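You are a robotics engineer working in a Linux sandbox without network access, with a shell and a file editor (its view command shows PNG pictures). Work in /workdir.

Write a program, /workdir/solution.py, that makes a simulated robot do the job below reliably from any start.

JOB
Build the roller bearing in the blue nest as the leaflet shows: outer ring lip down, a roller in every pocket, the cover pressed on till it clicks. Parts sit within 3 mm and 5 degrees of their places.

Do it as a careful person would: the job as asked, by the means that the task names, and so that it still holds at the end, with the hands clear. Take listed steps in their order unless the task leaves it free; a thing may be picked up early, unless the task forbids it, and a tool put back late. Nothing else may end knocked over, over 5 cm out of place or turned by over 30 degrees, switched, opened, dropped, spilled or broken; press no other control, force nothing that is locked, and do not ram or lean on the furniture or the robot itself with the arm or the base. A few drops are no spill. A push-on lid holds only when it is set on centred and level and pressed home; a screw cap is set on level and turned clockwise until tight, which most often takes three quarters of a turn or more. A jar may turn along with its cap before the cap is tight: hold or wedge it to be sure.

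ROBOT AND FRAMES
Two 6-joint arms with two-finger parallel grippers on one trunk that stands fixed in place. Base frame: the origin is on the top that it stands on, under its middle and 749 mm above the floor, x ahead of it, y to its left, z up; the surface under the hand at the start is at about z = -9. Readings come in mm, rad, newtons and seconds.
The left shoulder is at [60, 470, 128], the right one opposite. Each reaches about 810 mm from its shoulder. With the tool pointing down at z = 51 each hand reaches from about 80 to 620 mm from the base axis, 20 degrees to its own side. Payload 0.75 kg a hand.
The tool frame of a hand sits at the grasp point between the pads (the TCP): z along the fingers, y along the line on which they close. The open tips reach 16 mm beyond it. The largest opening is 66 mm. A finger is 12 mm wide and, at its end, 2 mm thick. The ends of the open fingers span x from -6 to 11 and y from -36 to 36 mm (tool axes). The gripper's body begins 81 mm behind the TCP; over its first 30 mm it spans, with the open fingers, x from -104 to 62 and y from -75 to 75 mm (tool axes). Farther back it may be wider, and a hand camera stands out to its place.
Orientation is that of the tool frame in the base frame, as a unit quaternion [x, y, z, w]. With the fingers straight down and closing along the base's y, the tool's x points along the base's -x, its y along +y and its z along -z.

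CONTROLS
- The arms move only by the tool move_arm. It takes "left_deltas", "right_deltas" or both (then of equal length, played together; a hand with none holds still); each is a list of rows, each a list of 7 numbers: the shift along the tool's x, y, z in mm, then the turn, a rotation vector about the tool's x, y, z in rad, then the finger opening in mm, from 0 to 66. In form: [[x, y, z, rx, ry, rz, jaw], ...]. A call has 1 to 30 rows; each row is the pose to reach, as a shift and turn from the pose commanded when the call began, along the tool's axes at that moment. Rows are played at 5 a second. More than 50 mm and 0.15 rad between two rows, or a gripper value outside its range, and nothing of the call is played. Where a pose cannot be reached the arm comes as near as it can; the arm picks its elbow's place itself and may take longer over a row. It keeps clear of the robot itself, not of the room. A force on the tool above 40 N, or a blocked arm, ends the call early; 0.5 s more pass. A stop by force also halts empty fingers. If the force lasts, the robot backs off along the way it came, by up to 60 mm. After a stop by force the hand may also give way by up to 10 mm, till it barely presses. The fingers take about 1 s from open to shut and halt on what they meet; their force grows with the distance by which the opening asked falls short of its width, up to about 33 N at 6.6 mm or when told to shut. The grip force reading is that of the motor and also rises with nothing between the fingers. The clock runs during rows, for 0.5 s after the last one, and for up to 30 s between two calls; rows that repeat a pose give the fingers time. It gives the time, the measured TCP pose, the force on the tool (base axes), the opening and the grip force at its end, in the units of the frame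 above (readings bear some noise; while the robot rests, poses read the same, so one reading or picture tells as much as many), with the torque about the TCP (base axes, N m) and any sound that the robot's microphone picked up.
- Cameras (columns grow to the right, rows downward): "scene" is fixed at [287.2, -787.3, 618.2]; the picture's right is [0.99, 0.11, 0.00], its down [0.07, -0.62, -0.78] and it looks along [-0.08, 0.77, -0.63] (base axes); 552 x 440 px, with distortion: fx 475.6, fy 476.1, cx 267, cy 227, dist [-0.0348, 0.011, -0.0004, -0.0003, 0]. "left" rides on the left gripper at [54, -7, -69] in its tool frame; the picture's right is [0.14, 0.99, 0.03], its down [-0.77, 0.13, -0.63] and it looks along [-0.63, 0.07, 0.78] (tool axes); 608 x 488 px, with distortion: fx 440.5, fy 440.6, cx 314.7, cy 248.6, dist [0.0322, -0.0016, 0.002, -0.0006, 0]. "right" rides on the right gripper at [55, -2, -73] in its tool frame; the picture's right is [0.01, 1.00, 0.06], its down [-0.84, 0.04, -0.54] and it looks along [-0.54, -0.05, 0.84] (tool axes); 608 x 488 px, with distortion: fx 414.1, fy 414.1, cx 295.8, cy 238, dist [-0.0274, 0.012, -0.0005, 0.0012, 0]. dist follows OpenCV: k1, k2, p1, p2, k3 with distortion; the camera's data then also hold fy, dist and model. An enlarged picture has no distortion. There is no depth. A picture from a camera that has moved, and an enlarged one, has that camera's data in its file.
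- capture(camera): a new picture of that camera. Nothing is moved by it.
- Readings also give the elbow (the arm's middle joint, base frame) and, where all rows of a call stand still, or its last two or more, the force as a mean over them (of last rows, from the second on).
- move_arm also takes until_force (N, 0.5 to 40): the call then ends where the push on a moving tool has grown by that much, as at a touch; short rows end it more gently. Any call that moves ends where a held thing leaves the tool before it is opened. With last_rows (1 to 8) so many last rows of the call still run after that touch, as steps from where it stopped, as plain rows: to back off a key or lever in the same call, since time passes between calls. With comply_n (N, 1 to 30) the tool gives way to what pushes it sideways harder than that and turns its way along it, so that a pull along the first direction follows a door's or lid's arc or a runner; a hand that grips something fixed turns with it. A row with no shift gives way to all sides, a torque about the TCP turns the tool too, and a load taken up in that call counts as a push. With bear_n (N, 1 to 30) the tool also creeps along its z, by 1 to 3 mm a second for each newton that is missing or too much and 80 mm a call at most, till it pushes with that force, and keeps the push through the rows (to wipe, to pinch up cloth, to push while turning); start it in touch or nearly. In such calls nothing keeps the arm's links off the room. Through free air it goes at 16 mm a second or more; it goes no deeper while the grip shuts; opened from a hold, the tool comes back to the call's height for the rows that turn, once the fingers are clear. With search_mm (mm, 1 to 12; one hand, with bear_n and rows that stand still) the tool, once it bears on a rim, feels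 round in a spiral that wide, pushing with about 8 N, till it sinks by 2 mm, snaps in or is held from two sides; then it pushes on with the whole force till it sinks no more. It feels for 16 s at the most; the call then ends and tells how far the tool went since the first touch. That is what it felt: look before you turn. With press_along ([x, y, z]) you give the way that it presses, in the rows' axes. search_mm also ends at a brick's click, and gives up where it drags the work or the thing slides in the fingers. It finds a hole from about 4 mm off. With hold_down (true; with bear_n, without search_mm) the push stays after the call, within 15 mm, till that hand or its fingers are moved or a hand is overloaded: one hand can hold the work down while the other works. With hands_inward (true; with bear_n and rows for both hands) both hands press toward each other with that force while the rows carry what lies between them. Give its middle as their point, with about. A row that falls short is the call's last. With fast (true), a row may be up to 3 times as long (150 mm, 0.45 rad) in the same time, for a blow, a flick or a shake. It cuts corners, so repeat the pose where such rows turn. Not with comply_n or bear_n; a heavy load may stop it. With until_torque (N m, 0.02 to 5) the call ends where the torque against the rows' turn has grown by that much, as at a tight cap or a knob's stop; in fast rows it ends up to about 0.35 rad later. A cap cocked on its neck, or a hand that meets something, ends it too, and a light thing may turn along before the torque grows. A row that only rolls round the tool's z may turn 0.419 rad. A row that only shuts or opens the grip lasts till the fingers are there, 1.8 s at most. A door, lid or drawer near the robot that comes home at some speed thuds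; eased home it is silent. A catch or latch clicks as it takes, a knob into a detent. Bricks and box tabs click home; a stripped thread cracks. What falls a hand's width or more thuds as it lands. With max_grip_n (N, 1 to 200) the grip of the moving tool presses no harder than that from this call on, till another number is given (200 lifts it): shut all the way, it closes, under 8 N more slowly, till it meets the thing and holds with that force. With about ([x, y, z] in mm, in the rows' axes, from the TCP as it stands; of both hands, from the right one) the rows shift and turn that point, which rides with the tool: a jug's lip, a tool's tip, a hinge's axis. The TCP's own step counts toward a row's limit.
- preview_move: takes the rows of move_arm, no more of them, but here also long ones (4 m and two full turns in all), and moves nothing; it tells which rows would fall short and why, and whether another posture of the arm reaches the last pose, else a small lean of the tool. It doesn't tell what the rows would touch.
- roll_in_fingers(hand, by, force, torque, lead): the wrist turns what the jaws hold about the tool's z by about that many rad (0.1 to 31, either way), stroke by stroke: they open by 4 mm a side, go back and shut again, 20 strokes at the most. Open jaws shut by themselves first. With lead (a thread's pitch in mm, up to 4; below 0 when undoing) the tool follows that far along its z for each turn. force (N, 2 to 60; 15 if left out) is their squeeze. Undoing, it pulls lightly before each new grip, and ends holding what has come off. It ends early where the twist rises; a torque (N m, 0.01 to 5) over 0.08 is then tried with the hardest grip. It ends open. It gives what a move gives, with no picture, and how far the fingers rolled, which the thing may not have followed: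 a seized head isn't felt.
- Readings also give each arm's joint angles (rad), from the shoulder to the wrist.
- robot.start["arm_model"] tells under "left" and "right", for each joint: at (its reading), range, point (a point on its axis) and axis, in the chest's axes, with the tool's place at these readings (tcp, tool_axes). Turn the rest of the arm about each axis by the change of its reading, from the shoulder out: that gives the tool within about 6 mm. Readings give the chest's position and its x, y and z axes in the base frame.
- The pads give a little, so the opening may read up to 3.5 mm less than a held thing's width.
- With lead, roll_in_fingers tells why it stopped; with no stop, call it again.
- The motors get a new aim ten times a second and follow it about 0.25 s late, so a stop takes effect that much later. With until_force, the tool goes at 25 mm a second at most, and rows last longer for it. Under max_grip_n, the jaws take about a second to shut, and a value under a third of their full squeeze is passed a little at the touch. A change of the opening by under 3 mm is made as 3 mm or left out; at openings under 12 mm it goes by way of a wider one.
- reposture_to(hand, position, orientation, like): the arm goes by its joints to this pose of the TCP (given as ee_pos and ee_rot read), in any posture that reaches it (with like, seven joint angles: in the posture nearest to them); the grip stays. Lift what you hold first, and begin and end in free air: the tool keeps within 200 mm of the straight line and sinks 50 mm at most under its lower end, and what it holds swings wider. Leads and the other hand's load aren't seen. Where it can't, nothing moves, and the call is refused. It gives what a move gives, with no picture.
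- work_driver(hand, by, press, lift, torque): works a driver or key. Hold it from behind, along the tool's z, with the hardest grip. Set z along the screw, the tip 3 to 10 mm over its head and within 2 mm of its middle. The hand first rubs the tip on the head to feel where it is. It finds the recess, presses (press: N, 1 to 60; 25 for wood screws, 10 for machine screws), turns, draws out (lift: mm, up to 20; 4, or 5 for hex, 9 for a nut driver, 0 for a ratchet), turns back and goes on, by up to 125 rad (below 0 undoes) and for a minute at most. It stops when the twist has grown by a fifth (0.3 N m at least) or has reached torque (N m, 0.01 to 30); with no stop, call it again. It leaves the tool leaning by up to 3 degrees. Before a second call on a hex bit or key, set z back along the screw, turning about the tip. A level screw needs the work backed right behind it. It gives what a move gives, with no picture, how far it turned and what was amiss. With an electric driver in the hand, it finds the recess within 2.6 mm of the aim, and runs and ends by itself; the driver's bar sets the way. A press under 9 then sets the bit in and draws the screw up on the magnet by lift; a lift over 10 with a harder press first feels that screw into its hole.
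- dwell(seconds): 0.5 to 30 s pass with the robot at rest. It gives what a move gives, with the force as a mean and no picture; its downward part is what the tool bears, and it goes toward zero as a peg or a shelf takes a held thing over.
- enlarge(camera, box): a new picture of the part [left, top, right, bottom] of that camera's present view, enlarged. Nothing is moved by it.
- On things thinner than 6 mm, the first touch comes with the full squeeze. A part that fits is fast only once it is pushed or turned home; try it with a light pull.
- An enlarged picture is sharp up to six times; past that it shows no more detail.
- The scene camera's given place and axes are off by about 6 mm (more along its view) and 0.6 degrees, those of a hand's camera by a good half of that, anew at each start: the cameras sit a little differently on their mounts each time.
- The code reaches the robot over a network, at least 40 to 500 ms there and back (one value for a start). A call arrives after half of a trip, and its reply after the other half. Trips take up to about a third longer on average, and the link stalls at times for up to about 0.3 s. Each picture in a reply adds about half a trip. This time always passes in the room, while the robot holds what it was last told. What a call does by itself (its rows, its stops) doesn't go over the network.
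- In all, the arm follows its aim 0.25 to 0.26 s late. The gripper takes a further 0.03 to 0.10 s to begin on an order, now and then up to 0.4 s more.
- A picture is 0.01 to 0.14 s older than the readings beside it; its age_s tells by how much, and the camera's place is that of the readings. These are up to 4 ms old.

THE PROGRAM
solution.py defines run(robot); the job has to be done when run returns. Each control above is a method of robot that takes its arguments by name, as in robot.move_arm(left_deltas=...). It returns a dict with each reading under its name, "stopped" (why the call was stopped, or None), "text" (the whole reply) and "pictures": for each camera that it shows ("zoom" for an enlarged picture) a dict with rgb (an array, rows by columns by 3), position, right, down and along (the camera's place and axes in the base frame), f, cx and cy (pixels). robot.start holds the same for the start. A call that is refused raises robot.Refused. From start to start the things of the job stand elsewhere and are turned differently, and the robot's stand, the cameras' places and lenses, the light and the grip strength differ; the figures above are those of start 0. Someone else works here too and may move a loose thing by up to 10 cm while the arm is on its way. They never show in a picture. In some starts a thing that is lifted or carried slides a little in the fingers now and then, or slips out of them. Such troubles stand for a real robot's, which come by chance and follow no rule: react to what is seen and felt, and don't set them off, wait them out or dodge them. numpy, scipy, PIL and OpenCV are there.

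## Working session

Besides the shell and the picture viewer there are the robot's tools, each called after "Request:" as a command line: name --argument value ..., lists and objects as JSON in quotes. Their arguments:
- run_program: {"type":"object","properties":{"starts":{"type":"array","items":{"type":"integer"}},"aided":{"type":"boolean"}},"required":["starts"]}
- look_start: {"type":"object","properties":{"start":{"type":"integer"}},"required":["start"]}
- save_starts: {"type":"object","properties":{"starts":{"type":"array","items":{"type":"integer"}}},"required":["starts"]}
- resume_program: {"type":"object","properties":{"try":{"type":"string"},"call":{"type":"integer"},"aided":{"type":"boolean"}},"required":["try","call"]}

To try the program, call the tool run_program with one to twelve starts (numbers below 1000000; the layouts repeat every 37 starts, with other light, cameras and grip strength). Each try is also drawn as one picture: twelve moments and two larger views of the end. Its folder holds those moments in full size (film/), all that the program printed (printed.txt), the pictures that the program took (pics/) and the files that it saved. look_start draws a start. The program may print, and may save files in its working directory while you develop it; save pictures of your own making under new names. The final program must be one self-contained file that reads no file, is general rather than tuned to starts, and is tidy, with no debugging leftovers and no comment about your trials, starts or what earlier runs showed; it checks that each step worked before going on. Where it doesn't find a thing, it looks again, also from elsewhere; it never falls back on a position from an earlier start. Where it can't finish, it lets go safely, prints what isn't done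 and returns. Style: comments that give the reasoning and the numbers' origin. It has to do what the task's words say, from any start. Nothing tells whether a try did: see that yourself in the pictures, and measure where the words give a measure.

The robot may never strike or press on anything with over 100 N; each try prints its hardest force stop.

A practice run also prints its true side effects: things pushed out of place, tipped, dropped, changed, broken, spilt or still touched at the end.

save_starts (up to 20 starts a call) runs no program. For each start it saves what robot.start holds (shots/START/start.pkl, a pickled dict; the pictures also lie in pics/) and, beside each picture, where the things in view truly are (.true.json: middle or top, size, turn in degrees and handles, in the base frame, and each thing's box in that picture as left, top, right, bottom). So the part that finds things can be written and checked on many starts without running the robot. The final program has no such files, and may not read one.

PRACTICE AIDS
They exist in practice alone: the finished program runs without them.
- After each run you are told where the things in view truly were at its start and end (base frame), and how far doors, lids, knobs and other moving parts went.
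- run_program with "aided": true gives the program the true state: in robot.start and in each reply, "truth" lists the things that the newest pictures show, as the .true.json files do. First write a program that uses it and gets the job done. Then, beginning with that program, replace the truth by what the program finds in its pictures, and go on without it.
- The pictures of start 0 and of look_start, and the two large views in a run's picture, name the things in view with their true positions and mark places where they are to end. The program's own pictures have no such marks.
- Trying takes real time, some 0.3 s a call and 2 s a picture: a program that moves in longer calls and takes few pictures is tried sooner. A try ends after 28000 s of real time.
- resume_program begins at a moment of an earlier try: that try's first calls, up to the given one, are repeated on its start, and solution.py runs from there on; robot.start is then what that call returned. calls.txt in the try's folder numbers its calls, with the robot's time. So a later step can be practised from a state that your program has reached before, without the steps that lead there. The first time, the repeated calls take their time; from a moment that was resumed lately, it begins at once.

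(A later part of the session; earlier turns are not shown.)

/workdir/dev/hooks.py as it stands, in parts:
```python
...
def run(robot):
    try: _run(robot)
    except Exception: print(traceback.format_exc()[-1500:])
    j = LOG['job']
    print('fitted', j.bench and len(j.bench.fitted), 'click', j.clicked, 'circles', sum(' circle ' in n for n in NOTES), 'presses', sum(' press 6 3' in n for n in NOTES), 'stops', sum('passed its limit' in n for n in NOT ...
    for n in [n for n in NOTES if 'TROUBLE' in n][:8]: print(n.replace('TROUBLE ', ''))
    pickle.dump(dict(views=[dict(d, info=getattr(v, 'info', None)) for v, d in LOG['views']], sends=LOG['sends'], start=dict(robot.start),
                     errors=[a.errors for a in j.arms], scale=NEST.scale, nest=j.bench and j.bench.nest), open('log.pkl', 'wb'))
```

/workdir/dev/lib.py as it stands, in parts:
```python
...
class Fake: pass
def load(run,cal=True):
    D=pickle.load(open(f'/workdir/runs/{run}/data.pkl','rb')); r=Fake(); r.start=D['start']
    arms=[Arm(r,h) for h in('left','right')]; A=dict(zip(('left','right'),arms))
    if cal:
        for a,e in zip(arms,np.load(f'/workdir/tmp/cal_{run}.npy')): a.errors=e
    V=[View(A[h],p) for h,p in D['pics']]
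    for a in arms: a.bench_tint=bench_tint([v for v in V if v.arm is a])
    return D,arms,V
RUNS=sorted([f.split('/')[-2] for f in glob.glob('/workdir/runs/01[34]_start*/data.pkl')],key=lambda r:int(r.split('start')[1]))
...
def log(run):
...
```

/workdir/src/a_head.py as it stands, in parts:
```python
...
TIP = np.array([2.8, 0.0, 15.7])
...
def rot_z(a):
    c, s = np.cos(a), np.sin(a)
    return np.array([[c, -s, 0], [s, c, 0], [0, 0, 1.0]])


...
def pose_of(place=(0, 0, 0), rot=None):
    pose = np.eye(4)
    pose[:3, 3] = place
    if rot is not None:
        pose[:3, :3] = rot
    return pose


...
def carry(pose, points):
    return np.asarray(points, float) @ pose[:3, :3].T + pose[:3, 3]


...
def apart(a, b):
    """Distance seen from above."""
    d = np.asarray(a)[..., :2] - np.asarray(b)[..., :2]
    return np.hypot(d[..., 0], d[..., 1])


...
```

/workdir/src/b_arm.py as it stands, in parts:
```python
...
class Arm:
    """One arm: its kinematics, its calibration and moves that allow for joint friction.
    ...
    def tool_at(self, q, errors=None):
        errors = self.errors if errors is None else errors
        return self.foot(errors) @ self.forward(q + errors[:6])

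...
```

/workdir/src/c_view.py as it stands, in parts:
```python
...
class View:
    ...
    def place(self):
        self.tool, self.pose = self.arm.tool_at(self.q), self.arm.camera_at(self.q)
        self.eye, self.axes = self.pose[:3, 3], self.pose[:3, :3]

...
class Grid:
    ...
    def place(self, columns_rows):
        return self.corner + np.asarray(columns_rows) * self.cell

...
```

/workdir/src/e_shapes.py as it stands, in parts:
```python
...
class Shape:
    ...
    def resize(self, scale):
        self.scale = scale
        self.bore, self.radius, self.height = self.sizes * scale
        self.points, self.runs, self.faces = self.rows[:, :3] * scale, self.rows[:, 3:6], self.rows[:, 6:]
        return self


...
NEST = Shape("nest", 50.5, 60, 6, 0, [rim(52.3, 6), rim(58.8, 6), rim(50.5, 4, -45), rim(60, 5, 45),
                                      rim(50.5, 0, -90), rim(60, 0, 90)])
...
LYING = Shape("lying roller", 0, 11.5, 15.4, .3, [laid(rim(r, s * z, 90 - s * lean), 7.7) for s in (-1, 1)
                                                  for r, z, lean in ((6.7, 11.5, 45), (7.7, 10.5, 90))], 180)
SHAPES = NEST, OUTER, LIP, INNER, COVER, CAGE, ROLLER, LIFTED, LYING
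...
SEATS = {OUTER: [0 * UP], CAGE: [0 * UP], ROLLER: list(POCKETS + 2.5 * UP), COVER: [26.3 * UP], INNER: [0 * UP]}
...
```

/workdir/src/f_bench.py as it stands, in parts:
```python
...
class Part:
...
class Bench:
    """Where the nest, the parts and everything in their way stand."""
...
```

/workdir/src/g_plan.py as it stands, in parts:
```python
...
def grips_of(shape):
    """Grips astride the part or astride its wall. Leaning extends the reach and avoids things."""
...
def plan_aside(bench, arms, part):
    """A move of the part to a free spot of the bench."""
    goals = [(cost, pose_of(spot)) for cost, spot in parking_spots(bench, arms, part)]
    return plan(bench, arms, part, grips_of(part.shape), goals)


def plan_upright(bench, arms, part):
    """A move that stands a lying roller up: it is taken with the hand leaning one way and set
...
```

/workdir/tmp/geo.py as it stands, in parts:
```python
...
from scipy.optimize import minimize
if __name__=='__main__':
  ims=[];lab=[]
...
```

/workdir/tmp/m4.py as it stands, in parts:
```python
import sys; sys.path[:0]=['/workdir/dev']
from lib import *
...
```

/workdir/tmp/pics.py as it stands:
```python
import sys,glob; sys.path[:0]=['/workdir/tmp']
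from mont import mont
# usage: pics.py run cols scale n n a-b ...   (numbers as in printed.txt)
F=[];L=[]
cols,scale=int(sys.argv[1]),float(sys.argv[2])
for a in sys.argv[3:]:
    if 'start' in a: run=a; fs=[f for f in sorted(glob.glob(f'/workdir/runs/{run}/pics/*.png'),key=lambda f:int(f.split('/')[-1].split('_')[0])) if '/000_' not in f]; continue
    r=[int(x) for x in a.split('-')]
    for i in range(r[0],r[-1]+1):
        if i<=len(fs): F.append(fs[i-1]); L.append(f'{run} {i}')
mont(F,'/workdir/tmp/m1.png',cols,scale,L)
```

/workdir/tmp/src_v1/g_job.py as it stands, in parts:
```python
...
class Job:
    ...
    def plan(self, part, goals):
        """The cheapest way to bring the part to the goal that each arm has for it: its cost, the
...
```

```bash
cd /workdir && cat > tmp/pl.py <<'E'
import sys,os,warnings; sys.path[:0]=['/workdir/dev']; warnings.simplefilter('ignore')
from lib import *
def bench(run,fresh=False):
    D,arms,V=load(run); f=f'/workdir/tmp/bench_{run}.pkl'
    if fresh or not os.path.exists(f):
        B=Bench(arms,V); pickle.dump((dict(B.__dict__,parts=[(SHAPES.index(p.shape),p.pose,p.support) for p in B.parts],whole=None),NEST.scale),open(f,'wb'))
    d,s=pickle.load(open(f,'rb')); B=Bench.__new__(Bench); B.__dict__=d; B.parts=[Part(SHAPES[i],p,u) for i,p,u in d['parts']]
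    for x in SHAPES: x.resize(s)
    return B,arms,V
def desc(m):
    if np.isinf(m.cost): return 'INF'
    sp=lambda p:m.arm.upper+m.arm.fore-np.linalg.norm(p[:3,3]-p[:3,2]*200-m.arm.shoulder)
    return '%s%.0f/%d/%d,%d'%(m.arm.hand[0],m.cost,round(-np.degrees(np.arcsin(m.grip.tool[2,0]))),sp(m.start@m.grip.tool),sp(m.goal@m.grip.tool))
if __name__=='__main__':
  for run in [r for r in RUNS if r.split('start')[1] in sys.argv[1:]]:
    B,arms,V=bench(run); o=[]; t=time.time()
    for p in B.parts:
        if p.shape is LYING: o.append('LY(%d,%d %.2f) %s|%s'%(*p.place[:2],p.support,desc(plan_upright(B,arms,p)),desc(plan_aside(B,arms,p)))); continue
        m=plan(B,arms,p,grips_of(p.shape),[(0,B.nest@pose_of(s*NEST.scale)) for s in SEATS[p.shape]])
        if m.cost>8 or p.support<.55: o.append('%s(%d,%d %.2f) %s'%(p.shape.name[:3],*p.place[:2],p.support,desc(m)))
    print(run[9:],'nest',B.nest[:2,3].round(),len(B.parts),len(B.spots),'%.0fs'%(time.time()-t),*o,flush=True)
E
export OMP_NUM_THREADS=1; (python3 tmp/pl.py 0 1 5 6 7 12 13 16 17 > tmp/pl1.txt 2>&1 &) ; python3 tmp/pl.py 20 22 24 28 31 33 34 35 38 > tmp/pl2.txt 2>&1; sleep 20; cat tmp/pl1.txt tmp/pl2.txt
```

```text
0 nest [286. -48.] 14 722 5s
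1 nest [173. -40.] 14 701 4s cag(191,334 0.53) l3/0/394,98
5 nest [270. 101.] 14 693 6s cag(253,337 0.53) l2/0/348,165
6 nest [200.  43.] 14 721 5s
7 nest [207.  59.] 15 716 8s LY(137,-42 0.54) l29/42/215,277|l4/12/119,336 LY(207,146 0.48) l40/42/349,291|l2/0/237,403 rol(143,-319 0.34) r26/12/383,100
12 nest [ 297. -111.] 14 694 4s out(175,259 0.71) l11/24/436,67 cov(398,234 0.80) l13/24/267,60
13 nest [254.  67.] 14 669 6s
16 nest [285.  11.] 14 692 5s
17 nest [294.  16.] 14 670 6s LY(387,-18 0.62) l63/42/95,276|l11/-24/66,315
20 nest [280. -97.] 18 703 6s cov(368,240 0.82) l11/24/168,78 cag(129,224 0.63) l9/24/418,80 LY(374,-177 0.53) r38/42/184,324|r11/-12/121,352 LY(207,-177 0.51) r7/42/302,305|r11/-24/294,336 rol(286,-434 0.49) r20/0/352,186 rol(338,-430 0.47) r25/-12/275,144 LY(519,578 0.45) l10/42/139,131|l8/0/124,109 rol(283,-387 0.43) r20/0/344,186
22 nest [280. -19.] 14 678 5s
24 nest [299. -76.] 14 724 5s out(407,305 0.83) l9/24/301,96 cov(377,206 0.82) l9/24/118,90
28 nest [274. -62.] 16 701 5s LY(175,-78 0.50) r23/42/131,323|r2/0/186,300 LY(286,21 0.46) r54/42/108,323|l12/0/92,117 rol(272,-360 0.41) r18/0/343,160 LY(58,371 0.35) INF|l12/-24/398,134
31 nest [283. -10.] 14 653 5s
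33 nest [307. -94.] 18 670 6s cov(414,188 0.83) l11/24/221,71 cag(164,269 0.61) l10/24/439,72 rol(342,-152 0.54) r2/0/163,169 LY(539,578 0.43) l50/42/124,250|l11/-12/152,120 rol(302,-432 0.43) r21/0/337,169 LY(564,579 0.39) l50/42/42,250|l15/-24/171,119 LY(404,-344 0.38) r13/42/98,308|r2/0/225,388 rol(347,-336 0.35) r24/0/271,169
34 nest [295.  40.] 14 700 6s
35 nest [258. -59.] 16 664 5s LY(352,-55 0.65) r25/42/154,290|r4/12/111,233 LY(265,-143 0.52) r44/42/136,290|r9/12/246,299 LY(448,580 0.41) l21/42/124,139|l9/12/229,103 LY(418,580 0.38) l8/42/249,139|l8/12/229,103
38 nest [172. -40.] 14 710 4s
```

Request:
run_program --starts '[0,1,5,12,22,35]'

```text
start 0: the program ran to its end; ended at 1881 s after 1057 calls; force stops 1, the hardest at 40 N; side effects: bearing roller2 is still touched; picture: runs/019_start0/film.png
truly, at the start (base frame, mm): 
truly, at the end (base frame, mm): 
Traceback (most recent call last):
  File "solution.py", line 1418, in run
    try: _run(robot)
         ~~~~^^^^^^^
  File "solution.py", line 1384, in run
    Job(robot).build()
    ~~~~~~~~~~~~~~~~^^
  File "solution.py", line 1377, in build
    self.persist(self.fit_in, shape)
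    ~~~~~~~~~~~~^^^^^^^^^^^^^^^^^^^^
  File "solution.py", line 1369, in persist
    raise last
  File "solution.py", line 1365, in persist
    return step(*arguments)
  File "solution.py", line 1323, in fit_in
    self.set_in(goal)
    ~~~~~~~~~~~^^^^^^
  File "solution.py", line 1284, in set_in
    raise Trouble(f"the {shape.name} does not go in")
<run_path>.Trouble: the roller does not go in

fitted 4 click False circles 82 presses 12 stops 1
 63 the roller does not sit right
 74 the roller does not go in
 88 the roller does not go in
102 the roller does not sit right
115 the roller does not sit right
125 the roller is not in its seat
139 the roller is not in its seat
150 the roller does not go in

start 1: the program ran to its end; ended at 679 s after 335 calls; force stops 0; side effects: bearing outer is still touched; picture: runs/019_start1/film.png
truly, at the start (base frame, mm): 
truly, at the end (base frame, mm): 
Traceback (most recent call last):
  File "solution.py", line 1418, in run
    try: _run(robot)
         ~~~~^^^^^^^
  File "solution.py", line 1384, in run
    Job(robot).build()
    ~~~~~~~~~~~~~~~~^^
  File "solution.py", line 1377, in build
    self.persist(self.fit_in, shape)
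    ~~~~~~~~~~~~^^^^^^^^^^^^^^^^^^^^
  File "solution.py", line 1369, in persist
    raise last
  File "solution.py", line 1365, in persist
    return step(*arguments)
  File "solution.py", line 1323, in fit_in
    self.set_in(goal)
    ~~~~~~~~~~~^^^^^^
  File "solution.py", line 1264, in set_in
    self.check_hold(view)
    ~~~~~~~~~~~~~~~^^^^^^
  File "solution.py", line 1155, in check_hold
    raise Trouble(f"the {shape.name} is askew in the fingers")
<run_path>.Trouble: the outer ring is askew in the fingers

fitted 0 click False circles 0 presses 0 stops 0
 51 the outer ring is askew in the fingers
 58 the outer ring is not where it was seen
 66 the outer ring is askew in the fingers
 74 the outer ring is askew in the fingers
 82 the outer ring is askew in the fingers
 90 the outer ring is askew in the fingers
 98 the outer ring is askew in the fingers
106 the outer ring is askew in the fingers

start 5: the program ran to its end; ended at 690 s after 339 calls; force stops 0; side effects: bearing outer is still touched; picture: runs/019_start5/film.png
truly, at the start (base frame, mm): 
truly, at the end (base frame, mm): 
Traceback (most recent call last):
  File "solution.py", line 1418, in run
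    try: _run(robot)
         ~~~~^^^^^^^
  File "solution.py", line 1384, in run
    Job(robot).build()
    ~~~~~~~~~~~~~~~~^^
  File "solution.py", line 1377, in build
    self.persist(self.fit_in, shape)
    ~~~~~~~~~~~~^^^^^^^^^^^^^^^^^^^^
  File "solution.py", line 1369, in persist
    raise last
  File "solution.py", line 1365, in persist
    return step(*arguments)
  File "solution.py", line 1323, in fit_in
    self.set_in(goal)
    ~~~~~~~~~~~^^^^^^
  File "solution.py", line 1264, in set_in
    self.check_hold(view)
    ~~~~~~~~~~~~~~~^^^^^^
  File "solution.py", line 1155, in check_hold
    raise Trouble(f"the {shape.name} is askew in the fingers")
<run_path>.Trouble: the outer ring is askew in the fingers

fitted 0 click False circles 0 presses 0 stops 0
 51 the outer ring is askew in the fingers
 59 the outer ring is askew in the fingers
 67 the outer ring is askew in the fingers
 75 the outer ring is askew in the fingers
 83 the outer ring is askew in the fingers
 91 the outer ring is askew in the fingers
 99 the outer ring is askew in the fingers
107 the outer ring is askew in the fingers

start 12: the program ran to its end; ended at 474 s after 269 calls; force stops 4, the hardest at 47 N; side effects: none; picture: runs/019_start12/film.png
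truly, at the start (base frame, mm): 
truly, at the end (base frame, mm): 
Traceback (most recent call last):
  File "solution.py", line 1418, in run
    try: _run(robot)
         ~~~~^^^^^^^
  File "solution.py", line 1384, in run
    Job(robot).build()
    ~~~~~~~~~~~~~~~~^^
  File "solution.py", line 1377, in build
    self.persist(self.fit_in, shape)
    ~~~~~~~~~~~~^^^^^^^^^^^^^^^^^^^^
  File "solution.py", line 1369, in persist
    raise last
  File "solution.py", line 1365, in persist
    return step(*arguments)
  File "solution.py", line 1322, in fit_in
    self.take(part, move)
    ~~~~~~~~~^^^^^^^^^^^^
  File "solution.py", line 1189, in take
    self.confirm(part)
    ~~~~~~~~~~~~^^^^^^
  File "solution.py", line 1140, in confirm
    raise Trouble(f"the {part.shape.name} is not where it was seen")
<run_path>.Trouble: the outer ring is not where it was seen

fitted 0 click False circles 0 presses 0 stops 4
 50 the outer ring slipped out of the fingers
 58 the outer ring is askew in the fingers
 65 the outer ring is not where it was seen
 73 the outer ring is askew in the fingers
 73 the outer ring slipped out of the fingers
 81 the outer ring is askew in the fingers
 89 the outer ring is askew in the fingers
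 96 the outer ring is not where it was seen

start 22: the program ran to its end; ended at 886 s after 542 calls; force stops 1, the hardest at 40 N; side effects: none; picture: runs/019_start22/film.png
truly, at the start (base frame, mm): 
truly, at the end (base frame, mm): 
fitted 14 click False circles 4 presses 1 stops 1
 51 the outer ring is askew in the fingers
 59 the outer ring is askew in the fingers
 88 the roller slipped out of the fingers
114 the cover slipped out of the fingers

start 35: the program ran to its end; ended at 684 s after 341 calls; force stops 1, the hardest at 40 N; side effects: bearing outer is still touched; picture: runs/019_start35/film.png
truly, at the start (base frame, mm): 
truly, at the end (base frame, mm): 
Traceback (most recent call last):
  File "solution.py", line 1418, in run
    try: _run(robot)
         ~~~~^^^^^^^
  File "solution.py", line 1384, in run
    Job(robot).build()
    ~~~~~~~~~~~~~~~~^^
  File "solution.py", line 1377, in build
    self.persist(self.fit_in, shape)
    ~~~~~~~~~~~~^^^^^^^^^^^^^^^^^^^^
  File "solution.py", line 1369, in persist
    raise last
  File "solution.py", line 1365, in persist
    return step(*arguments)
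  File "solution.py", line 1322, in fit_in
    self.take(part, move)
    ~~~~~~~~~^^^^^^^^^^^^
  File "solution.py", line 1199, in take
    raise Trouble(f"the fingers do not get round the {part.shape.name}")
<run_path>.Trouble: the fingers do not get round the cage

fitted 1 click False circles 1 presses 0 stops 1
 50 the outer ring slipped out of the fingers
 62 the cage is not in its seat
 69 the fingers do not get round the cage
 76 the fingers do not get round the cage
 83 the fingers do not get round the cage
 90 the fingers do not get round the cage
 97 the fingers do not get round the cage
104 the fingers do not get round the cage
```

```bash
cd /workdir && sed -i 's/    except Exception: print(traceback.format_exc()\[-1500:\])/    except Trouble as t: print("GAVE UP", t)\n    except Exception: print(traceback.format_exc()[-900:])/' dev/hooks.py; grep -v ' found ' runs/019_start0/notes.txt | head -75 | cut -c1-170; echo; grep -v ' found roller' runs/019_start1/notes.txt | sed -n 5,16p | cut -c1-170; grep -h ' hold' runs/019_start{5,12,22,35}/notes.txt | awk '$3<8' | sed -n '1p;9,17p'; python3 tmp/pics.py 3 0.7 019_start1 51 019_start5 51 019_start12 58 019_start22 51 019_start35 61 62
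```

```text
 49 TAKE outer ring [437.2 -140.9 -0.1] -> [286.2 -48.1 12.7] right 2.46 lean 0.00 roll [-25.00 -10.00]
 50   see [-0.4 -0.0 0.1] 0.94
 50   lip 0.92
 50   at grip True [0.2 0.6 -0.5 -0.1 0.1 -0.0]
 50   shut 0.04
 51   hold 7.80 [-0.5 0.3 -0.0 -0.2 0.1 -0.0] 0.77 [-0.3 0.7 0.5 -0.8 0.6 -0.0] 0.77
 51   nest [-0.1 -0.0 -0.0] 0.76
 51     over True [0.1 0.0 0.5]
 51     over True [0.6 -0.0 -0.1]
 51     lower [0.6 0.3 4.6] [-0.2 0.5 4.2]
 51     circle 2.50 [-0.5 -1.1 3.2]
 51     lower [0.0 -0.3 2.1] [1.0 2.8 -0.1]
 52   inspect [-0.3 0.1 -0.0] 0.40 [-0.4 -0.6 -0.2 -0.1 0.0 0.0] 0.92
 52 TAKE cage [50.5 198.9 0.6] -> [285.8 -48.0 12.7] left 5.65 lean 12.00 roll [13.00 -37.00]
 53   see [0.1 -0.4 -0.0] 0.92
 53   at grip True [-0.6 0.7 -0.3 0.0 -0.1 -0.0]
 53   shut -2.68
 53   way [12 12 12 12 -4.32]
 54   hold 8.70 [-0.7 1.0 -0.2 0.2 -0.0 -0.1] 0.80 [-0.8 1.0 -0.2 0.2 -0.1 -0.1] 0.82
 54   nest [-0.3 0.5 -0.0] 0.70
 54     over True [0.9 -0.6 -0.4]
 54     over True [0.6 -0.1 0.9]
 54     lower [-0.0 0.7 -0.8] [1.1 -2.9 3.3]
 54     drop [-0.6 -0.2 -0.4]
 55   inspect [-0.2 0.8 -107.6] 0.95 [0.3 -1.2 -0.7 0.1 0.0 0.4] 0.94
 55 TAKE roller [382.9 32.1 0.2] -> [270.9 -14.7 15.2] left 4.27 lean 12.00 roll [1.00 2.00]
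 56   see [-0.0 -0.2 0.0] 0.86
 56   at grip True [0.3 0.3 0.3 0.2 0.1 -0.4]
 56   shut -1.44
 57   hold 14.50 [0.0 0.3 -0.3 -0.1 0.3 0.0] 0.84 [0.3 0.3 -1.1 -0.2 0.1 0.0] 0.82
 57   nest [-0.1 -0.3 -0.1] 0.83
 57     over True [-0.9 -0.1 -0.4]
 57     over True [-0.1 0.6 -1.9]
 57     lower [0.1 0.6 -1.1] [0.7 -2.3 4.0]
 58   inspect [-0.1 -0.4 -0.3] 0.87 [0.2 0.1 0.4 0.0 0.0 0.0] 0.69
 58 TAKE roller [466.1 -331.0 0.2] -> [278.1 -82.5 15.2] right 2.22 lean 0.00 roll [2.00 1.00]
 59   see [0.2 0.7 0.0] 0.87
 59   at grip True [0.5 0.0 -1.2 0.1 0.1 -0.3]
 59   shut -1.44
 60   hold 14.50 [0.2 0.2 0.0 -0.0 0.3 0.0] 0.77 [-0.1 0.2 1.0 0.1 1.0 -0.0] 0.77
 60   nest [-0.1 -0.5 0.4] 0.77
 60     over True [0.7 0.6 0.8]
 60     over True [-0.1 0.0 0.0]
 60     lower [-0.8 0.0 -1.4] [-0.5 1.3 3.6]
 61   inspect [-0.2 -1.2 -0.2] 0.85 [-0.1 0.0 1.7 -0.0 0.0 -0.0] 0.81
 61     press 6 3 [-0.2 0.0 0.6] [0.4 -0.1 0.0] [-2.8 0.4 9.8]
 62   inspect [0.2 0.3 0.2] 0.85 [-0.1 -0.6 1.8 0.0 -0.0 -0.0] 0.77
 62     press 6 3 [-1.5 1.8 0.6] [0.4 -0.1 -0.0] [1.6 0.4 3.0]
 63   inspect [0.3 -0.2 -0.0] 0.84 [-0.1 -0.6 1.7 0.0 -0.0 -0.0] 0.82
 63     press 6 3 [-1.3 1.0 0.6] [0.4 -0.1 -0.1] [1.3 -0.2 3.7]
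 63 TROUBLE the roller does not sit right
 69 TAKE roller [188.2 6.9 0.2] -> [278.3 -83.7 15.2] right 2.71 lean 0.00 roll [22.00 1.00]
 70   see [0.1 0.6 0.0] 0.79
 70   at grip True [0.2 0.7 1.2 0.1 -0.2 -0.1]
 70   shut -1.44
 71   hold 14.50 [0.3 0.2 0.0 0.1 0.2 -0.0] 0.72 [1.2 0.1 -2.3 0.2 -0.4 -0.0] 0.75
 71   nest [-0.0 0.0 0.0] 0.81
 71     over True [-0.1 0.9 -1.3]
 71     over True [-0.3 0.6 0.8]
 71     lower [4.9 1.1 8.8] [0.0 1.3 16.4]
 71     circle 2.50 [-0.6 0.5 8.7]
 71     lower [3.7 1.1 8.5] [-0.9 -1.3 15.4]
 71     circle 4 [-1.0 0.2 8.0]
 71     lower [3.6 1.2 7.7] [-0.6 1.2 17.7]
 71     circle 5 [-1.5 0.5 6.4]
 71     lower [1.4 1.3 6.2] [1.7 2.2 15.1]
 72   hold 14.50 [-0.8 0.2 -0.5 0.0 1.2 -0.0] 0.71 [0.5 0.1 -2.0 0.1 2.6 -0.0] 0.80
 72   nest [-0.1 0.4 0.0] 0.77
 72     over True [0.3 0.1 1.6]
 72     over True [0.0 0.5 -1.6]
 72     lower [3.3 0.2 6.3] [-0.8 0.8 14.5]
 72     circle 2.50 [1.3 1.1 6.2]
 72     lower [4.5 -0.5 5.9] [0.3 2.1 14.5]
 72     circle 4 [0.3 0.7 5.7]
 72     lower [2.9 -0.1 5.4] [0.1 1.6 14.2]

 49 TAKE outer ring [58.0 145.2 0.4] -> [172.7 -40.0 12.2] left 3.10 lean 0.00 roll [-0.00 59.00]
 50   see [0.1 0.2 0.0] 0.83
 50   lip 0.88
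 50   at grip True [-0.0 0.2 -0.7 0.1 -0.0 -0.4]
 50   shut -0.12
 51   hold 7.30 [-0.0 -0.0 0.0 -0.0 -0.0 -0.0] 0.00 [-4.4 0.0 -3.2 0.0 -6.8 -0.0] 0.00
 51 TROUBLE the outer ring is askew in the fingers
 51   put down [-0.1 -1.0 -0.0 -0.1 -0.2 -0.2]
 57 TAKE outer ring [58.1 145.4 0.4] -> [172.7 -40.0 12.2] left 3.10 lean 0.00 roll [-0.00 59.00]
 58   see [0.3 0.7 0.0] 0.01
 58 TROUBLE the outer ring is not where it was seen
 63   way [12 11.31 9.74 -2.39 -2.82]
 51   hold 7.60 [0.0 0.0 0.0 -0.0 -0.0 0.0] 0.00 [-4.6 0.0 -3.2 -0.0 -6.8 0.0] 0.00
 58   hold 7.60 [-0.0 0.0 0.0 -0.0 0.0 0.0] 0.00 [-4.6 0.0 -2.4 0.0 -6.8 0.0] 0.00
 81   hold 7.80 [-0.0 -0.0 0.0 0.0 0.0 0.0] 0.00 [-4.6 -0.0 -2.4 -0.0 -6.8 -0.0] 0.00
 89   hold 7.80 [0.0 0.0 0.0 0.0 -0.0 0.0] 0.00 [-4.6 0.0 -2.4 0.0 -6.8 -0.0] 0.00
 51   hold 7.60 [-0.0 -0.0 -0.0 0.0 0.0 -0.0] 0.00 [-7.1 0.9 8.0 1.6 2.1 0.0] 0.28
 59   hold 7.40 [-0.0 0.0 0.0 -0.0 0.0 -0.0] 0.00 [-6.9 0.9 8.4 1.5 2.8 0.0] 0.28
 67   hold 7.40 [-0.0 -0.0 -0.0 0.0 0.0 0.0] 0.00 [0.9 0.0 -0.8 -0.4 -0.1 -0.0] 0.83
 58   hold 7.50 [2.1 -0.2 0.5 0.6 -0.5 -0.1] 0.50 [2.1 0.2 2.6 -0.7 -0.8 0.2] 0.85
```

View /workdir/tmp/m1.png

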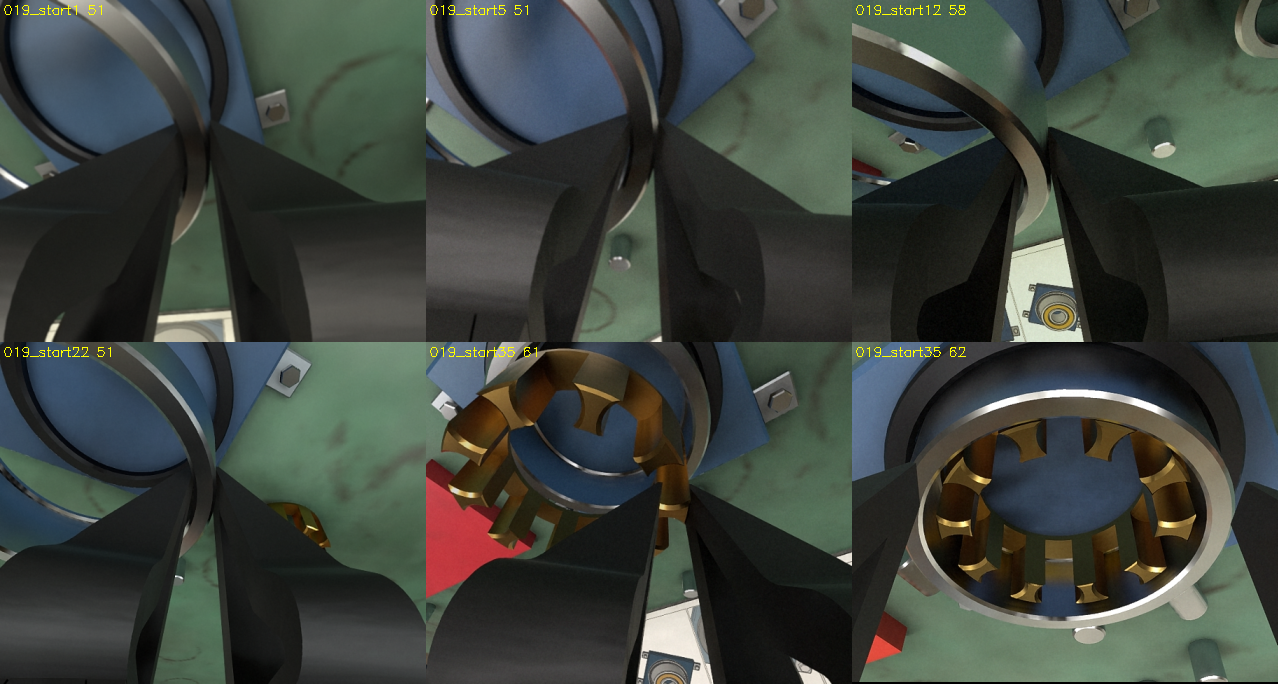

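```bash
cd /workdir && f(){ grep -v ' found roller' runs/019_start$1/notes.txt | awk -v a=$2 -v b=$3 '$1>=a && $1<=b' | cut -c1-150 | sed 's/; the commanded.*//;s/(the readings.*//'; echo; }; f 22 87 96; f 22 113 122; grep -A40 'TAKE cover' runs/019_start22/notes.txt | tail -42 | awk '$1>122'| cut -c1-150; f 12 49 50; f 12 64 73; f 35 49 50; f 35 59 62
```

```text
 87   inspect [-0.0 0.4 0.3] 0.84 [0.1 -0.2 1.0 0.0 0.0 0.0] 0.79
 87 TAKE roller [368.6 -210.0 -0.2] -> [306.0 -41.0 14.1] right 3.22 lean 0.00 roll [3.00 8.00]
 88   see [0.0 -0.0 0.0] 0.83
 88   at grip True [0.0 0.3 0.0 -0.1 0.2 -0.0]
 88   shut -1.40
 88    ! right stopped in row 7 (right hand): the held thing left the tool
 88 TROUBLE the roller slipped out of the fingers
 94 found lying roller [353.3 -207.1 0.5] 0.51
 94 found lying roller [224.6 -90.6 12.9] 0.42
 94 TAKE roller [423.5 50.6 -0.0] -> [252.7 2.1 14.1] left 4.85 lean 12.00 roll [4.00 -10.00]
 95   see [0.4 0.8 0.0] 0.85
 95   at grip True [-0.0 0.6 -0.3 0.1 0.2 -0.2]
 95   shut -1.40
 96   hold 13.90 [0.5 -0.3 -0.1 0.1 0.2 -0.0] 0.74 [3.6 -0.7 -7.7 -0.6 -3.9 0.1] 0.75
 96   nest [-0.1 0.6 0.1] 0.67
 96     over True [0.6 0.0 1.4]
 96     over True [0.4 0.5 0.7]
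 96     lower [1.5 0.6 5.8] [-1.0 1.6 9.7]
 96     circle 2.50 [0.8 2.6 2.2]
 96     lower [0.1 0.9 0.3] [2.6 -4.5 2.1]

113   inspect [-0.2 -0.2 -0.1] 0.83 [0.1 -0.2 0.4 0.0 -0.0 0.0] 0.70
113 TAKE cover [547.6 237.4 12.1] -> [279.9 -19.5 37.7] left 4.88 lean 12.00 roll [-64.00 -31.00]
114   see [0.5 0.3 0.0] 0.95
114   at grip True [-0.1 -1.0 -1.2 -0.2 0.1 -0.2]
114   shut -0.72
114    ! left stopped in row 5 (left hand): the held thing left the tool
114 TROUBLE the cover slipped out of the fingers
120 found cover [546.2 236.6 12.1] 0.86
120 TAKE cover [546.2 236.6 12.1] -> [279.9 -19.5 37.7] left 4.43 lean 12.00 roll [-64.00 -31.00]
121   see [0.5 0.7 0.0] 0.95
121   at grip True [0.8 -0.2 0.7 0.2 -0.0 0.1]
121   shut -0.82
122   hold 12.10 [-0.1 -0.2 -0.4 0.3 0.2 -0.1] 0.89 [-0.0 -0.4 -0.6 0.3 0.4 -0.1] 0.89
122   nest [-0.1 0.5 -0.0] 0.53
122     over True [-0.4 0.3 -1.4]
122     over True [0.4 0.4 1.2]
122     lower [0.4 -0.3 0.8] [-0.8 -2.2 3.2]
122     drop [-0.1 -0.5 0.8]

123   inspect [0.0 0.7 -0.8] 0.33 [-0.1 -0.8 1.0 0.0 -0.1 -0.0] 0.96
123     press 6 2 [0.1 0.7 1.6] [0.0 -0.4 -0.1] [-12.4 -0.5 4.9]
123     press 12 0 [0.4 0.2 0.5] [0.0 -0.4 0.1] [-2.1 -0.5 17.5]
123     press 18 0 [0.5 0.2 0.4] [0.0 -0.2 0.2] [-15.0 0.4 24.1]
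123     press 23 0 [0.5 0.2 0.4] [0.0 -0.2 0.2] [-3.7 -0.4 35.1]
123    ! right stopped in row 4 (right hand): the force on the tool passed its limit at 40 N (the readings are from after the stop); the commanded pos
123     press 27 0 [0.4 0.2 0.5] [0.2 -0.2 0.2] [-2.6 0.3 0.8]
124   inspect [-0.1 -0.4 -0.0] 0.94 [-0.1 -0.0 0.5 0.0 0.4 0.0] 0.92
124 NO CLICK
124 TAKE inner ring [230.6 312.8 0.1] -> [279.8 -19.2 11.6] left 4.00 lean 12.00 roll [-4.00 7.00]
125   see [-0.1 -0.0 0.1] 0.95
125   at grip True [-0.2 -0.8 0.1 0.0 -0.0 -0.1]
125   shut -0.26
126   hold 52.40 [-0.6 -0.3 -0.8 0.1 -0.2 -0.0] 0.88 [-0.2 -0.3 -1.3 0.1 0.2 -0.0] 0.88
126   nest [0.0 0.1 -0.0] 0.56
126     over True [0.7 -0.9 -0.2]
126     over True [0.4 -0.4 -1.6]
126     lower [-0.5 -0.5 -0.7] [0.9 -3.4 1.5]
127   inspect [-0.1 0.5 -0.0] 0.96 [-0.5 0.5 0.2 -0.1 -0.0 0.0] 0.92
 49 TAKE outer ring [175.6 259.7 -0.4] -> [297.1 -111.0 12.2] left 11.37 lean 24.00 roll [13.00 36.00]
 50   see [0.7 0.6 0.0] 0.92
 50   lip 0.80
 50   at grip True [-0.8 -0.4 -1.3 0.3 0.1 0.0]
 50   shut -0.14
 50    ! left stopped in row 7 (left hand): the held thing left the tool
 50 TROUBLE the outer ring slipped out of the fingers

 64 TAKE outer ring [179.6 262.4 -0.5] -> [297.1 -111.0 12.2] left 11.37 lean 24.00 roll [10.00 36.00]
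 65   see [0.4 -0.5 0.0] 0.22
 65 TROUBLE the outer ring is not where it was seen
 71 found outer ring [178.8 266.8 -0.8] 0.56
 71 TAKE outer ring [178.8 266.8 -0.8] -> [297.1 -111.0 12.2] left 11.36 lean 24.00 roll [7.00 36.00]
 72   see [0.8 0.7 0.0] 0.90
 72   lip 0.79
 72   at grip True [-0.5 -0.4 -0.0 0.1 -0.1 -0.2]
 72   shut 0.06
 73   hold 8.10 [-0.0 0.0 -0.0 -0.0 -0.0 -0.0] 0.00 [-4.6 -0.0 -2.4 -0.0 -6.8 0.0] 0.00
 73 TROUBLE the outer ring is askew in the fingers
 73    ! left stopped in row 4 (left hand): the force on the tool passed its limit at 46 N 
 73    ! left stopped in row 4 (left hand): the held thing left the tool
 73 TROUBLE the outer ring slipped out of the fingers

 49 TAKE outer ring [223.2 294.7 -0.2] -> [258.1 -58.7 12.5] left 4.98 lean 12.00 roll [1.00 49.00]
 50   see [-0.3 0.5 0.1] 0.90
 50   lip 0.89
 50   at grip True [0.0 0.1 -0.3 -0.3 -0.2 -0.2]
 50   shut -0.31
 50    ! left stopped in row 6 (left hand): the held thing left the tool
 50 TROUBLE the outer ring slipped out of the fingers

 59   inspect [-0.1 0.0 -0.0] 0.36 [-0.4 0.6 -0.6 0.0 0.1 0.0] 0.91
 59 TAKE cage [213.9 156.9 -0.5] -> [258.0 -58.7 12.5] left 5.72 lean 12.00 roll [5.00 28.00]
 60   see [0.3 -0.3 0.0] 0.92
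 60   at grip True [0.2 -0.9 -0.8 0.3 -0.1 -0.1]
 60   shut -2.56
 61   hold 8.60 [-0.0 -1.1 -0.4 -0.3 -0.0 0.4] 0.86 [0.1 -1.0 -0.6 -0.4 -0.1 0.4] 0.88
 61   nest [-0.1 0.9 0.0] 0.54
 61     over True [0.1 0.3 0.3]
 61     over True [-0.1 0.5 -0.1]
 61     lower [0.3 1.1 -0.5] [1.4 -1.4 3.3]
 61     drop [-0.5 0.1 0.4]
 62   inspect [-0.6 1.0 -35.5] 0.92 [1.5 -0.2 -2.1 -0.0 -0.7 2.1] 0.47
 62 TROUBLE the cage is not in its seat
```

```bash
cd /workdir && cat > tmp/txt.py <<'E'
import sys,re,pickle,glob,collections
C=collections.Counter()
for f in glob.glob(f'/workdir/runs/{sys.argv[1]}*/log.pkl'):
    for s in pickle.load(open(f,'rb'))['sends'][2:]:
        for l in s[-1].split('\n'): C[re.sub(r'[-\d.]+','#',l)[:150]]+=1
for k,v in C.items():
    if v<200: print(v,k)
E
python3 tmp/txt.py 019; python3 tmp/pics.py 3 0.75 019_start22 113 123 124 127 019_start12 65 019_start1 58; grep -h -A14 "upright costs" runs/019_start22/notes.txt | cut -c1-150 | head -40
```

```text
3 stopped in row # (right hand): the force on the tool passed its limit at # N (the readings are from after the stop); the commanded pose is now the mea
1 stopped in row # (right hand): the held thing left the tool; the commanded pose is now the measured one
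4 stopped in row # (left hand): the held thing left the tool; the commanded pose is now the measured one
1 heard: snap
4 stopped in row # (left hand): the force on the tool passed its limit at # N (the readings are from after the stop); the commanded pose is now the meas
106 upright costs 18.01
106 TAKE lying roller [353.3 -207.1 0.5] -> [160.0 -320.0 11.0] right 18.01 lean 42.00 roll [-148.00 -13.00]
106   way [12 12 12 12 10.74]
107   see [0.8 -0.5 -0.0] 0.74
107   at grip True [0.6 -0.3 0.2 0.1 -0.2 0.2]
107   shut -1.40
107   put down [-0.7 0.2 0.9 -0.2 0.1 0.1]
110 found roller [160.4 -306.4 -0.0] 0.74
110 TAKE roller [160.4 -306.4 -0.0] -> [292.9 12.5 14.1] right 4.04 lean 12.00 roll [-8.00 -6.00]
111   see [-0.0 0.2 0.0] 0.86
111   at grip True [-0.3 0.3 -0.3 -0.1 0.4 -0.4]
111   shut -1.40
112   hold 13.90 [-0.3 0.3 -0.4 -0.2 0.5 0.0] 0.79 [0.3 0.3 -1.6 -0.4 0.5 0.1] 0.78
112   nest [-0.2 -0.3 0.1] 0.76
112     over True [0.2 -0.5 0.4]
```

View /workdir/tmp/m1.png

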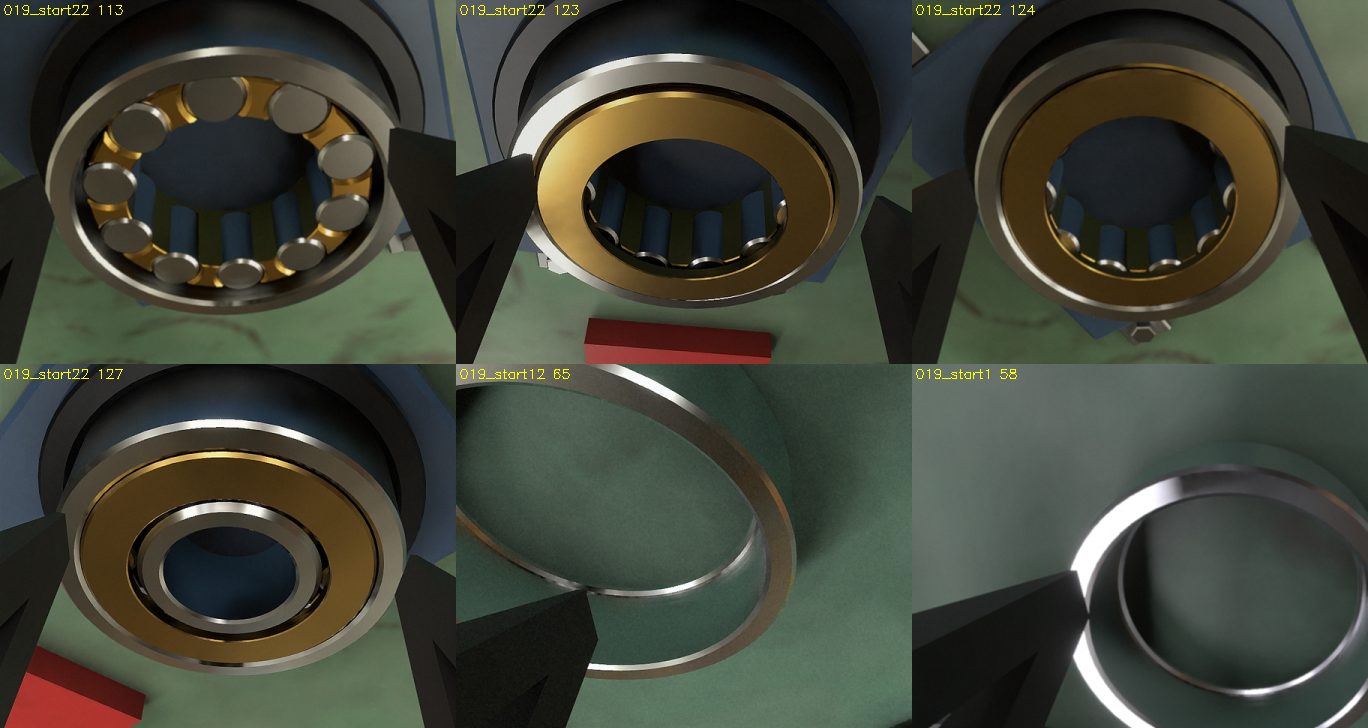

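```bash
cd /workdir && grep -h "found outer" runs/019_start{1,5,12,22}/notes.txt | cut -c1-70 | tr '\n' ';'; echo; grep -h inspect runs/019_start22/notes.txt | cut -c1-90; cat > tmp/tr.py <<'E'
import sys; sys.path[:0]=['/workdir/dev']
from lib import *
np.set_printoptions(precision=1,formatter={'float':lambda x:'%.1f'%x})
D=pickle.load(open(f'/workdir/runs/{sys.argv[1]}/log.pkl','rb')); r=Fake(); r.start=D['start']; A={h:Arm(r,h) for h in('left','right')}
for a,e in zip(A.values(),D['errors']): a.errors=e
for i,(h,n,q,w,f,t) in enumerate(D['sends']):
    if str(n) in sys.argv[2:] or ('stops' in sys.argv and 'limit' in t):
        a=A[h]; T=a.tool_at(q); p=carry(T,TIP)
        print(h[0],n,p,'r%.0f'%apart(p,a.shoulder),'spare %.0f'%(606-np.linalg.norm(T[:3,3]-200*T[:3,2]-a.shoulder)),'w',w,rot_z(-a.side*q[0])@f,*[l[:24]+l[45:75] for l in t.split('\n') if l.startswith(('stopped','heard'))])
E
python3 tmp/tr.py 019_start1 51 | tail -11; python3 tmp/tr.py 019_start12 stops;  python3 tmp/tr.py 019_start35 stops; python3 tmp/tr.py 019_start0 stops; python3 tmp/tr.py 019_start22 123 | tail -9
```

```text
 46 found outer ring [58.0 145.2 0.4] 0.67; 64 found outer ring [102.2 118.8 -0.0] 0.62; 46 found outer ring [395.5 123.1 -0.0] 0.58; 46 found outer ring [175.6 259.7 -0.4] 0.70; 56 found outer ring [178.7 261.7 -0.5] 0.64; 71 found outer ring [178.8 266.8 -0.8] 0.56; 79 found outer ring [185.9 273.0 -0.7] 0.67; 46 found outer ring [231.6 155.4 -0.2] 0.75;
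 68   inspect [0.1 -0.1 -0.0] 0.39 [-0.6 -0.5 -0.6 -0.0 0.2 0.0] 0.95
 71   inspect [-0.8 0.1 -35.9] 0.96 [0.5 -0.3 -0.4 0.0 0.1 2.1] 0.94
 74   inspect [0.4 -0.3 1.9] 0.89 [-0.3 -0.2 0.7 0.0 -0.0 -0.0] 0.69
 77   inspect [-0.2 0.3 0.0] 0.92 [-0.2 -0.3 0.9 0.0 -0.0 -0.0] 0.74
 80   inspect [-0.2 -0.5 -0.6] 0.86 [-0.5 -0.5 1.8 0.0 -0.0 0.0] 0.79
 81   inspect [-0.0 -0.3 -0.5] 0.84 [-0.4 -0.4 1.4 0.0 -0.0 -0.0] 0.78
 84   inspect [0.1 -0.0 -0.2] 0.87 [-0.2 0.5 1.5 -0.0 -0.0 0.0] 0.82
 87   inspect [-0.0 0.4 0.3] 0.84 [0.1 -0.2 1.0 0.0 0.0 0.0] 0.79
 97   inspect [0.1 0.5 -1.2] 0.81 [0.4 -0.3 1.0 0.0 0.0 -0.0] 0.74
100   inspect [0.1 -0.9 0.3] 0.86 [-0.3 0.2 0.5 -0.0 -0.0 0.0] 0.78
103   inspect [0.2 0.0 -0.2] 0.83 [-0.4 0.2 0.5 -0.0 -0.0 0.0] 0.79
106   inspect [0.3 0.5 0.1] 0.85 [0.1 -0.3 0.9 0.0 0.0 0.0] 0.76
113   inspect [-0.2 -0.2 -0.1] 0.83 [0.1 -0.2 0.4 0.0 -0.0 0.0] 0.70
123   inspect [0.0 0.7 -0.8] 0.33 [-0.1 -0.8 1.0 0.0 -0.1 -0.0] 0.96
124   inspect [-0.1 -0.4 -0.0] 0.94 [-0.1 -0.0 0.5 0.0 0.4 0.0] 0.92
127   inspect [-0.1 0.5 -0.0] 0.96 [-0.5 0.5 0.2 -0.1 -0.0 0.0] 0.92
l 51 [184.4 3.7 76.1] r483 spare 95 w 7.3 [-15.1 0.2 -6.5]
l 51 [104.4 151.9 72.3] r321 spare 245 w 7.3 [12.5 -0.7 -6.3]
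l 51 [104.1 153.6 19.4] r319 spare 267 w 7.3 [1.0 -0.2 -0.4]
l 51 [103.2 151.7 12.4] r321 spare 267 w 7.3 [0.6 0.9 3.5]
l 51 [103.2 151.7 12.3] r321 spare 267 w 7.3 [-4.5 1.5 -0.4]
l 51 [103.0 152.8 12.2] r320 spare 267 w 16.2 [-6.1 0.0 -1.3]
l 51 [104.0 153.5 57.3] r319 spare 251 w 16.2 [0.3 -1.1 -7.1]
l 51 [103.8 154.1 59.1] r319 spare 250 w 16.2 [0.8 0.1 -8.3]
l 51 [183.9 121.6 196.6] r370 spare 63 w 66.1 [-13.9 0.3 -4.2]
l 58 [323.3 -53.1 47.2] r586 spare 73 w 7.8 [-15.9 0.7 -6.4] stopped in row 4 (left he tool passed its limit at 47 
l 73 [327.1 -53.9 50.6] r588 spare 70 w 8.5 [-15.6 1.2 -6.7] stopped in row 4 (left he tool passed its limit at 46 
l 81 [324.9 -55.9 48.1] r589 spare 69 w 8.1 [-17.1 1.0 -6.2] stopped in row 4 (left he tool passed its limit at 40 
l 89 [329.7 -54.7 52.7] r590 spare 68 w 7.6 [-15.6 0.6 -5.1] stopped in row 4 (left he tool passed its limit at 45 
r 104 [226.1 -41.8 44.1] r459 spare 129 w 23.9 [8.6 0.8 2.2] stopped in row 3 (right he tool passed its limit at 40
r 102 [282.4 -78.0 63.6] r451 spare 136 w 5.1 [-3.2 -0.4 1.9] stopped in row 4 (right he tool passed its limit at 40
r 123 [279.3 -18.3 43.7] r502 spare 83 w 66.1 [-12.4 -0.5 4.9]
r 123 [279.8 -18.3 42.6] r502 spare 84 w 66.1 [-2.1 -0.5 17.5] heard: snap
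r 123 [279.9 -18.2 42.4] r502 spare 84 w 66.1 [-15.0 0.4 24.1]
r 123 [279.9 -18.2 42.4] r502 spare 84 w 66.1 [-3.7 -0.4 35.1]
r 123 [279.9 -18.3 42.6] r502 spare 83 w 66.1 [-2.6 0.3 0.8] stopped in row 4 (right he tool passed its limit at 40
r 123 [279.9 -18.3 42.6] r502 spare 83 w 65.9 [-2.6 0.8 0.2]
r 123 [279.6 -18.8 57.1] r502 spare 79 w 66.1 [2.6 -0.6 -6.9]
r 123 [279.4 -19.2 58.2] r501 spare 80 w 66.1 [3.2 -0.8 -6.2]
r 123 [263.3 -47.1 79.1] r469 spare 103 w 66.1 [16.7 0.7 -0.4]
```

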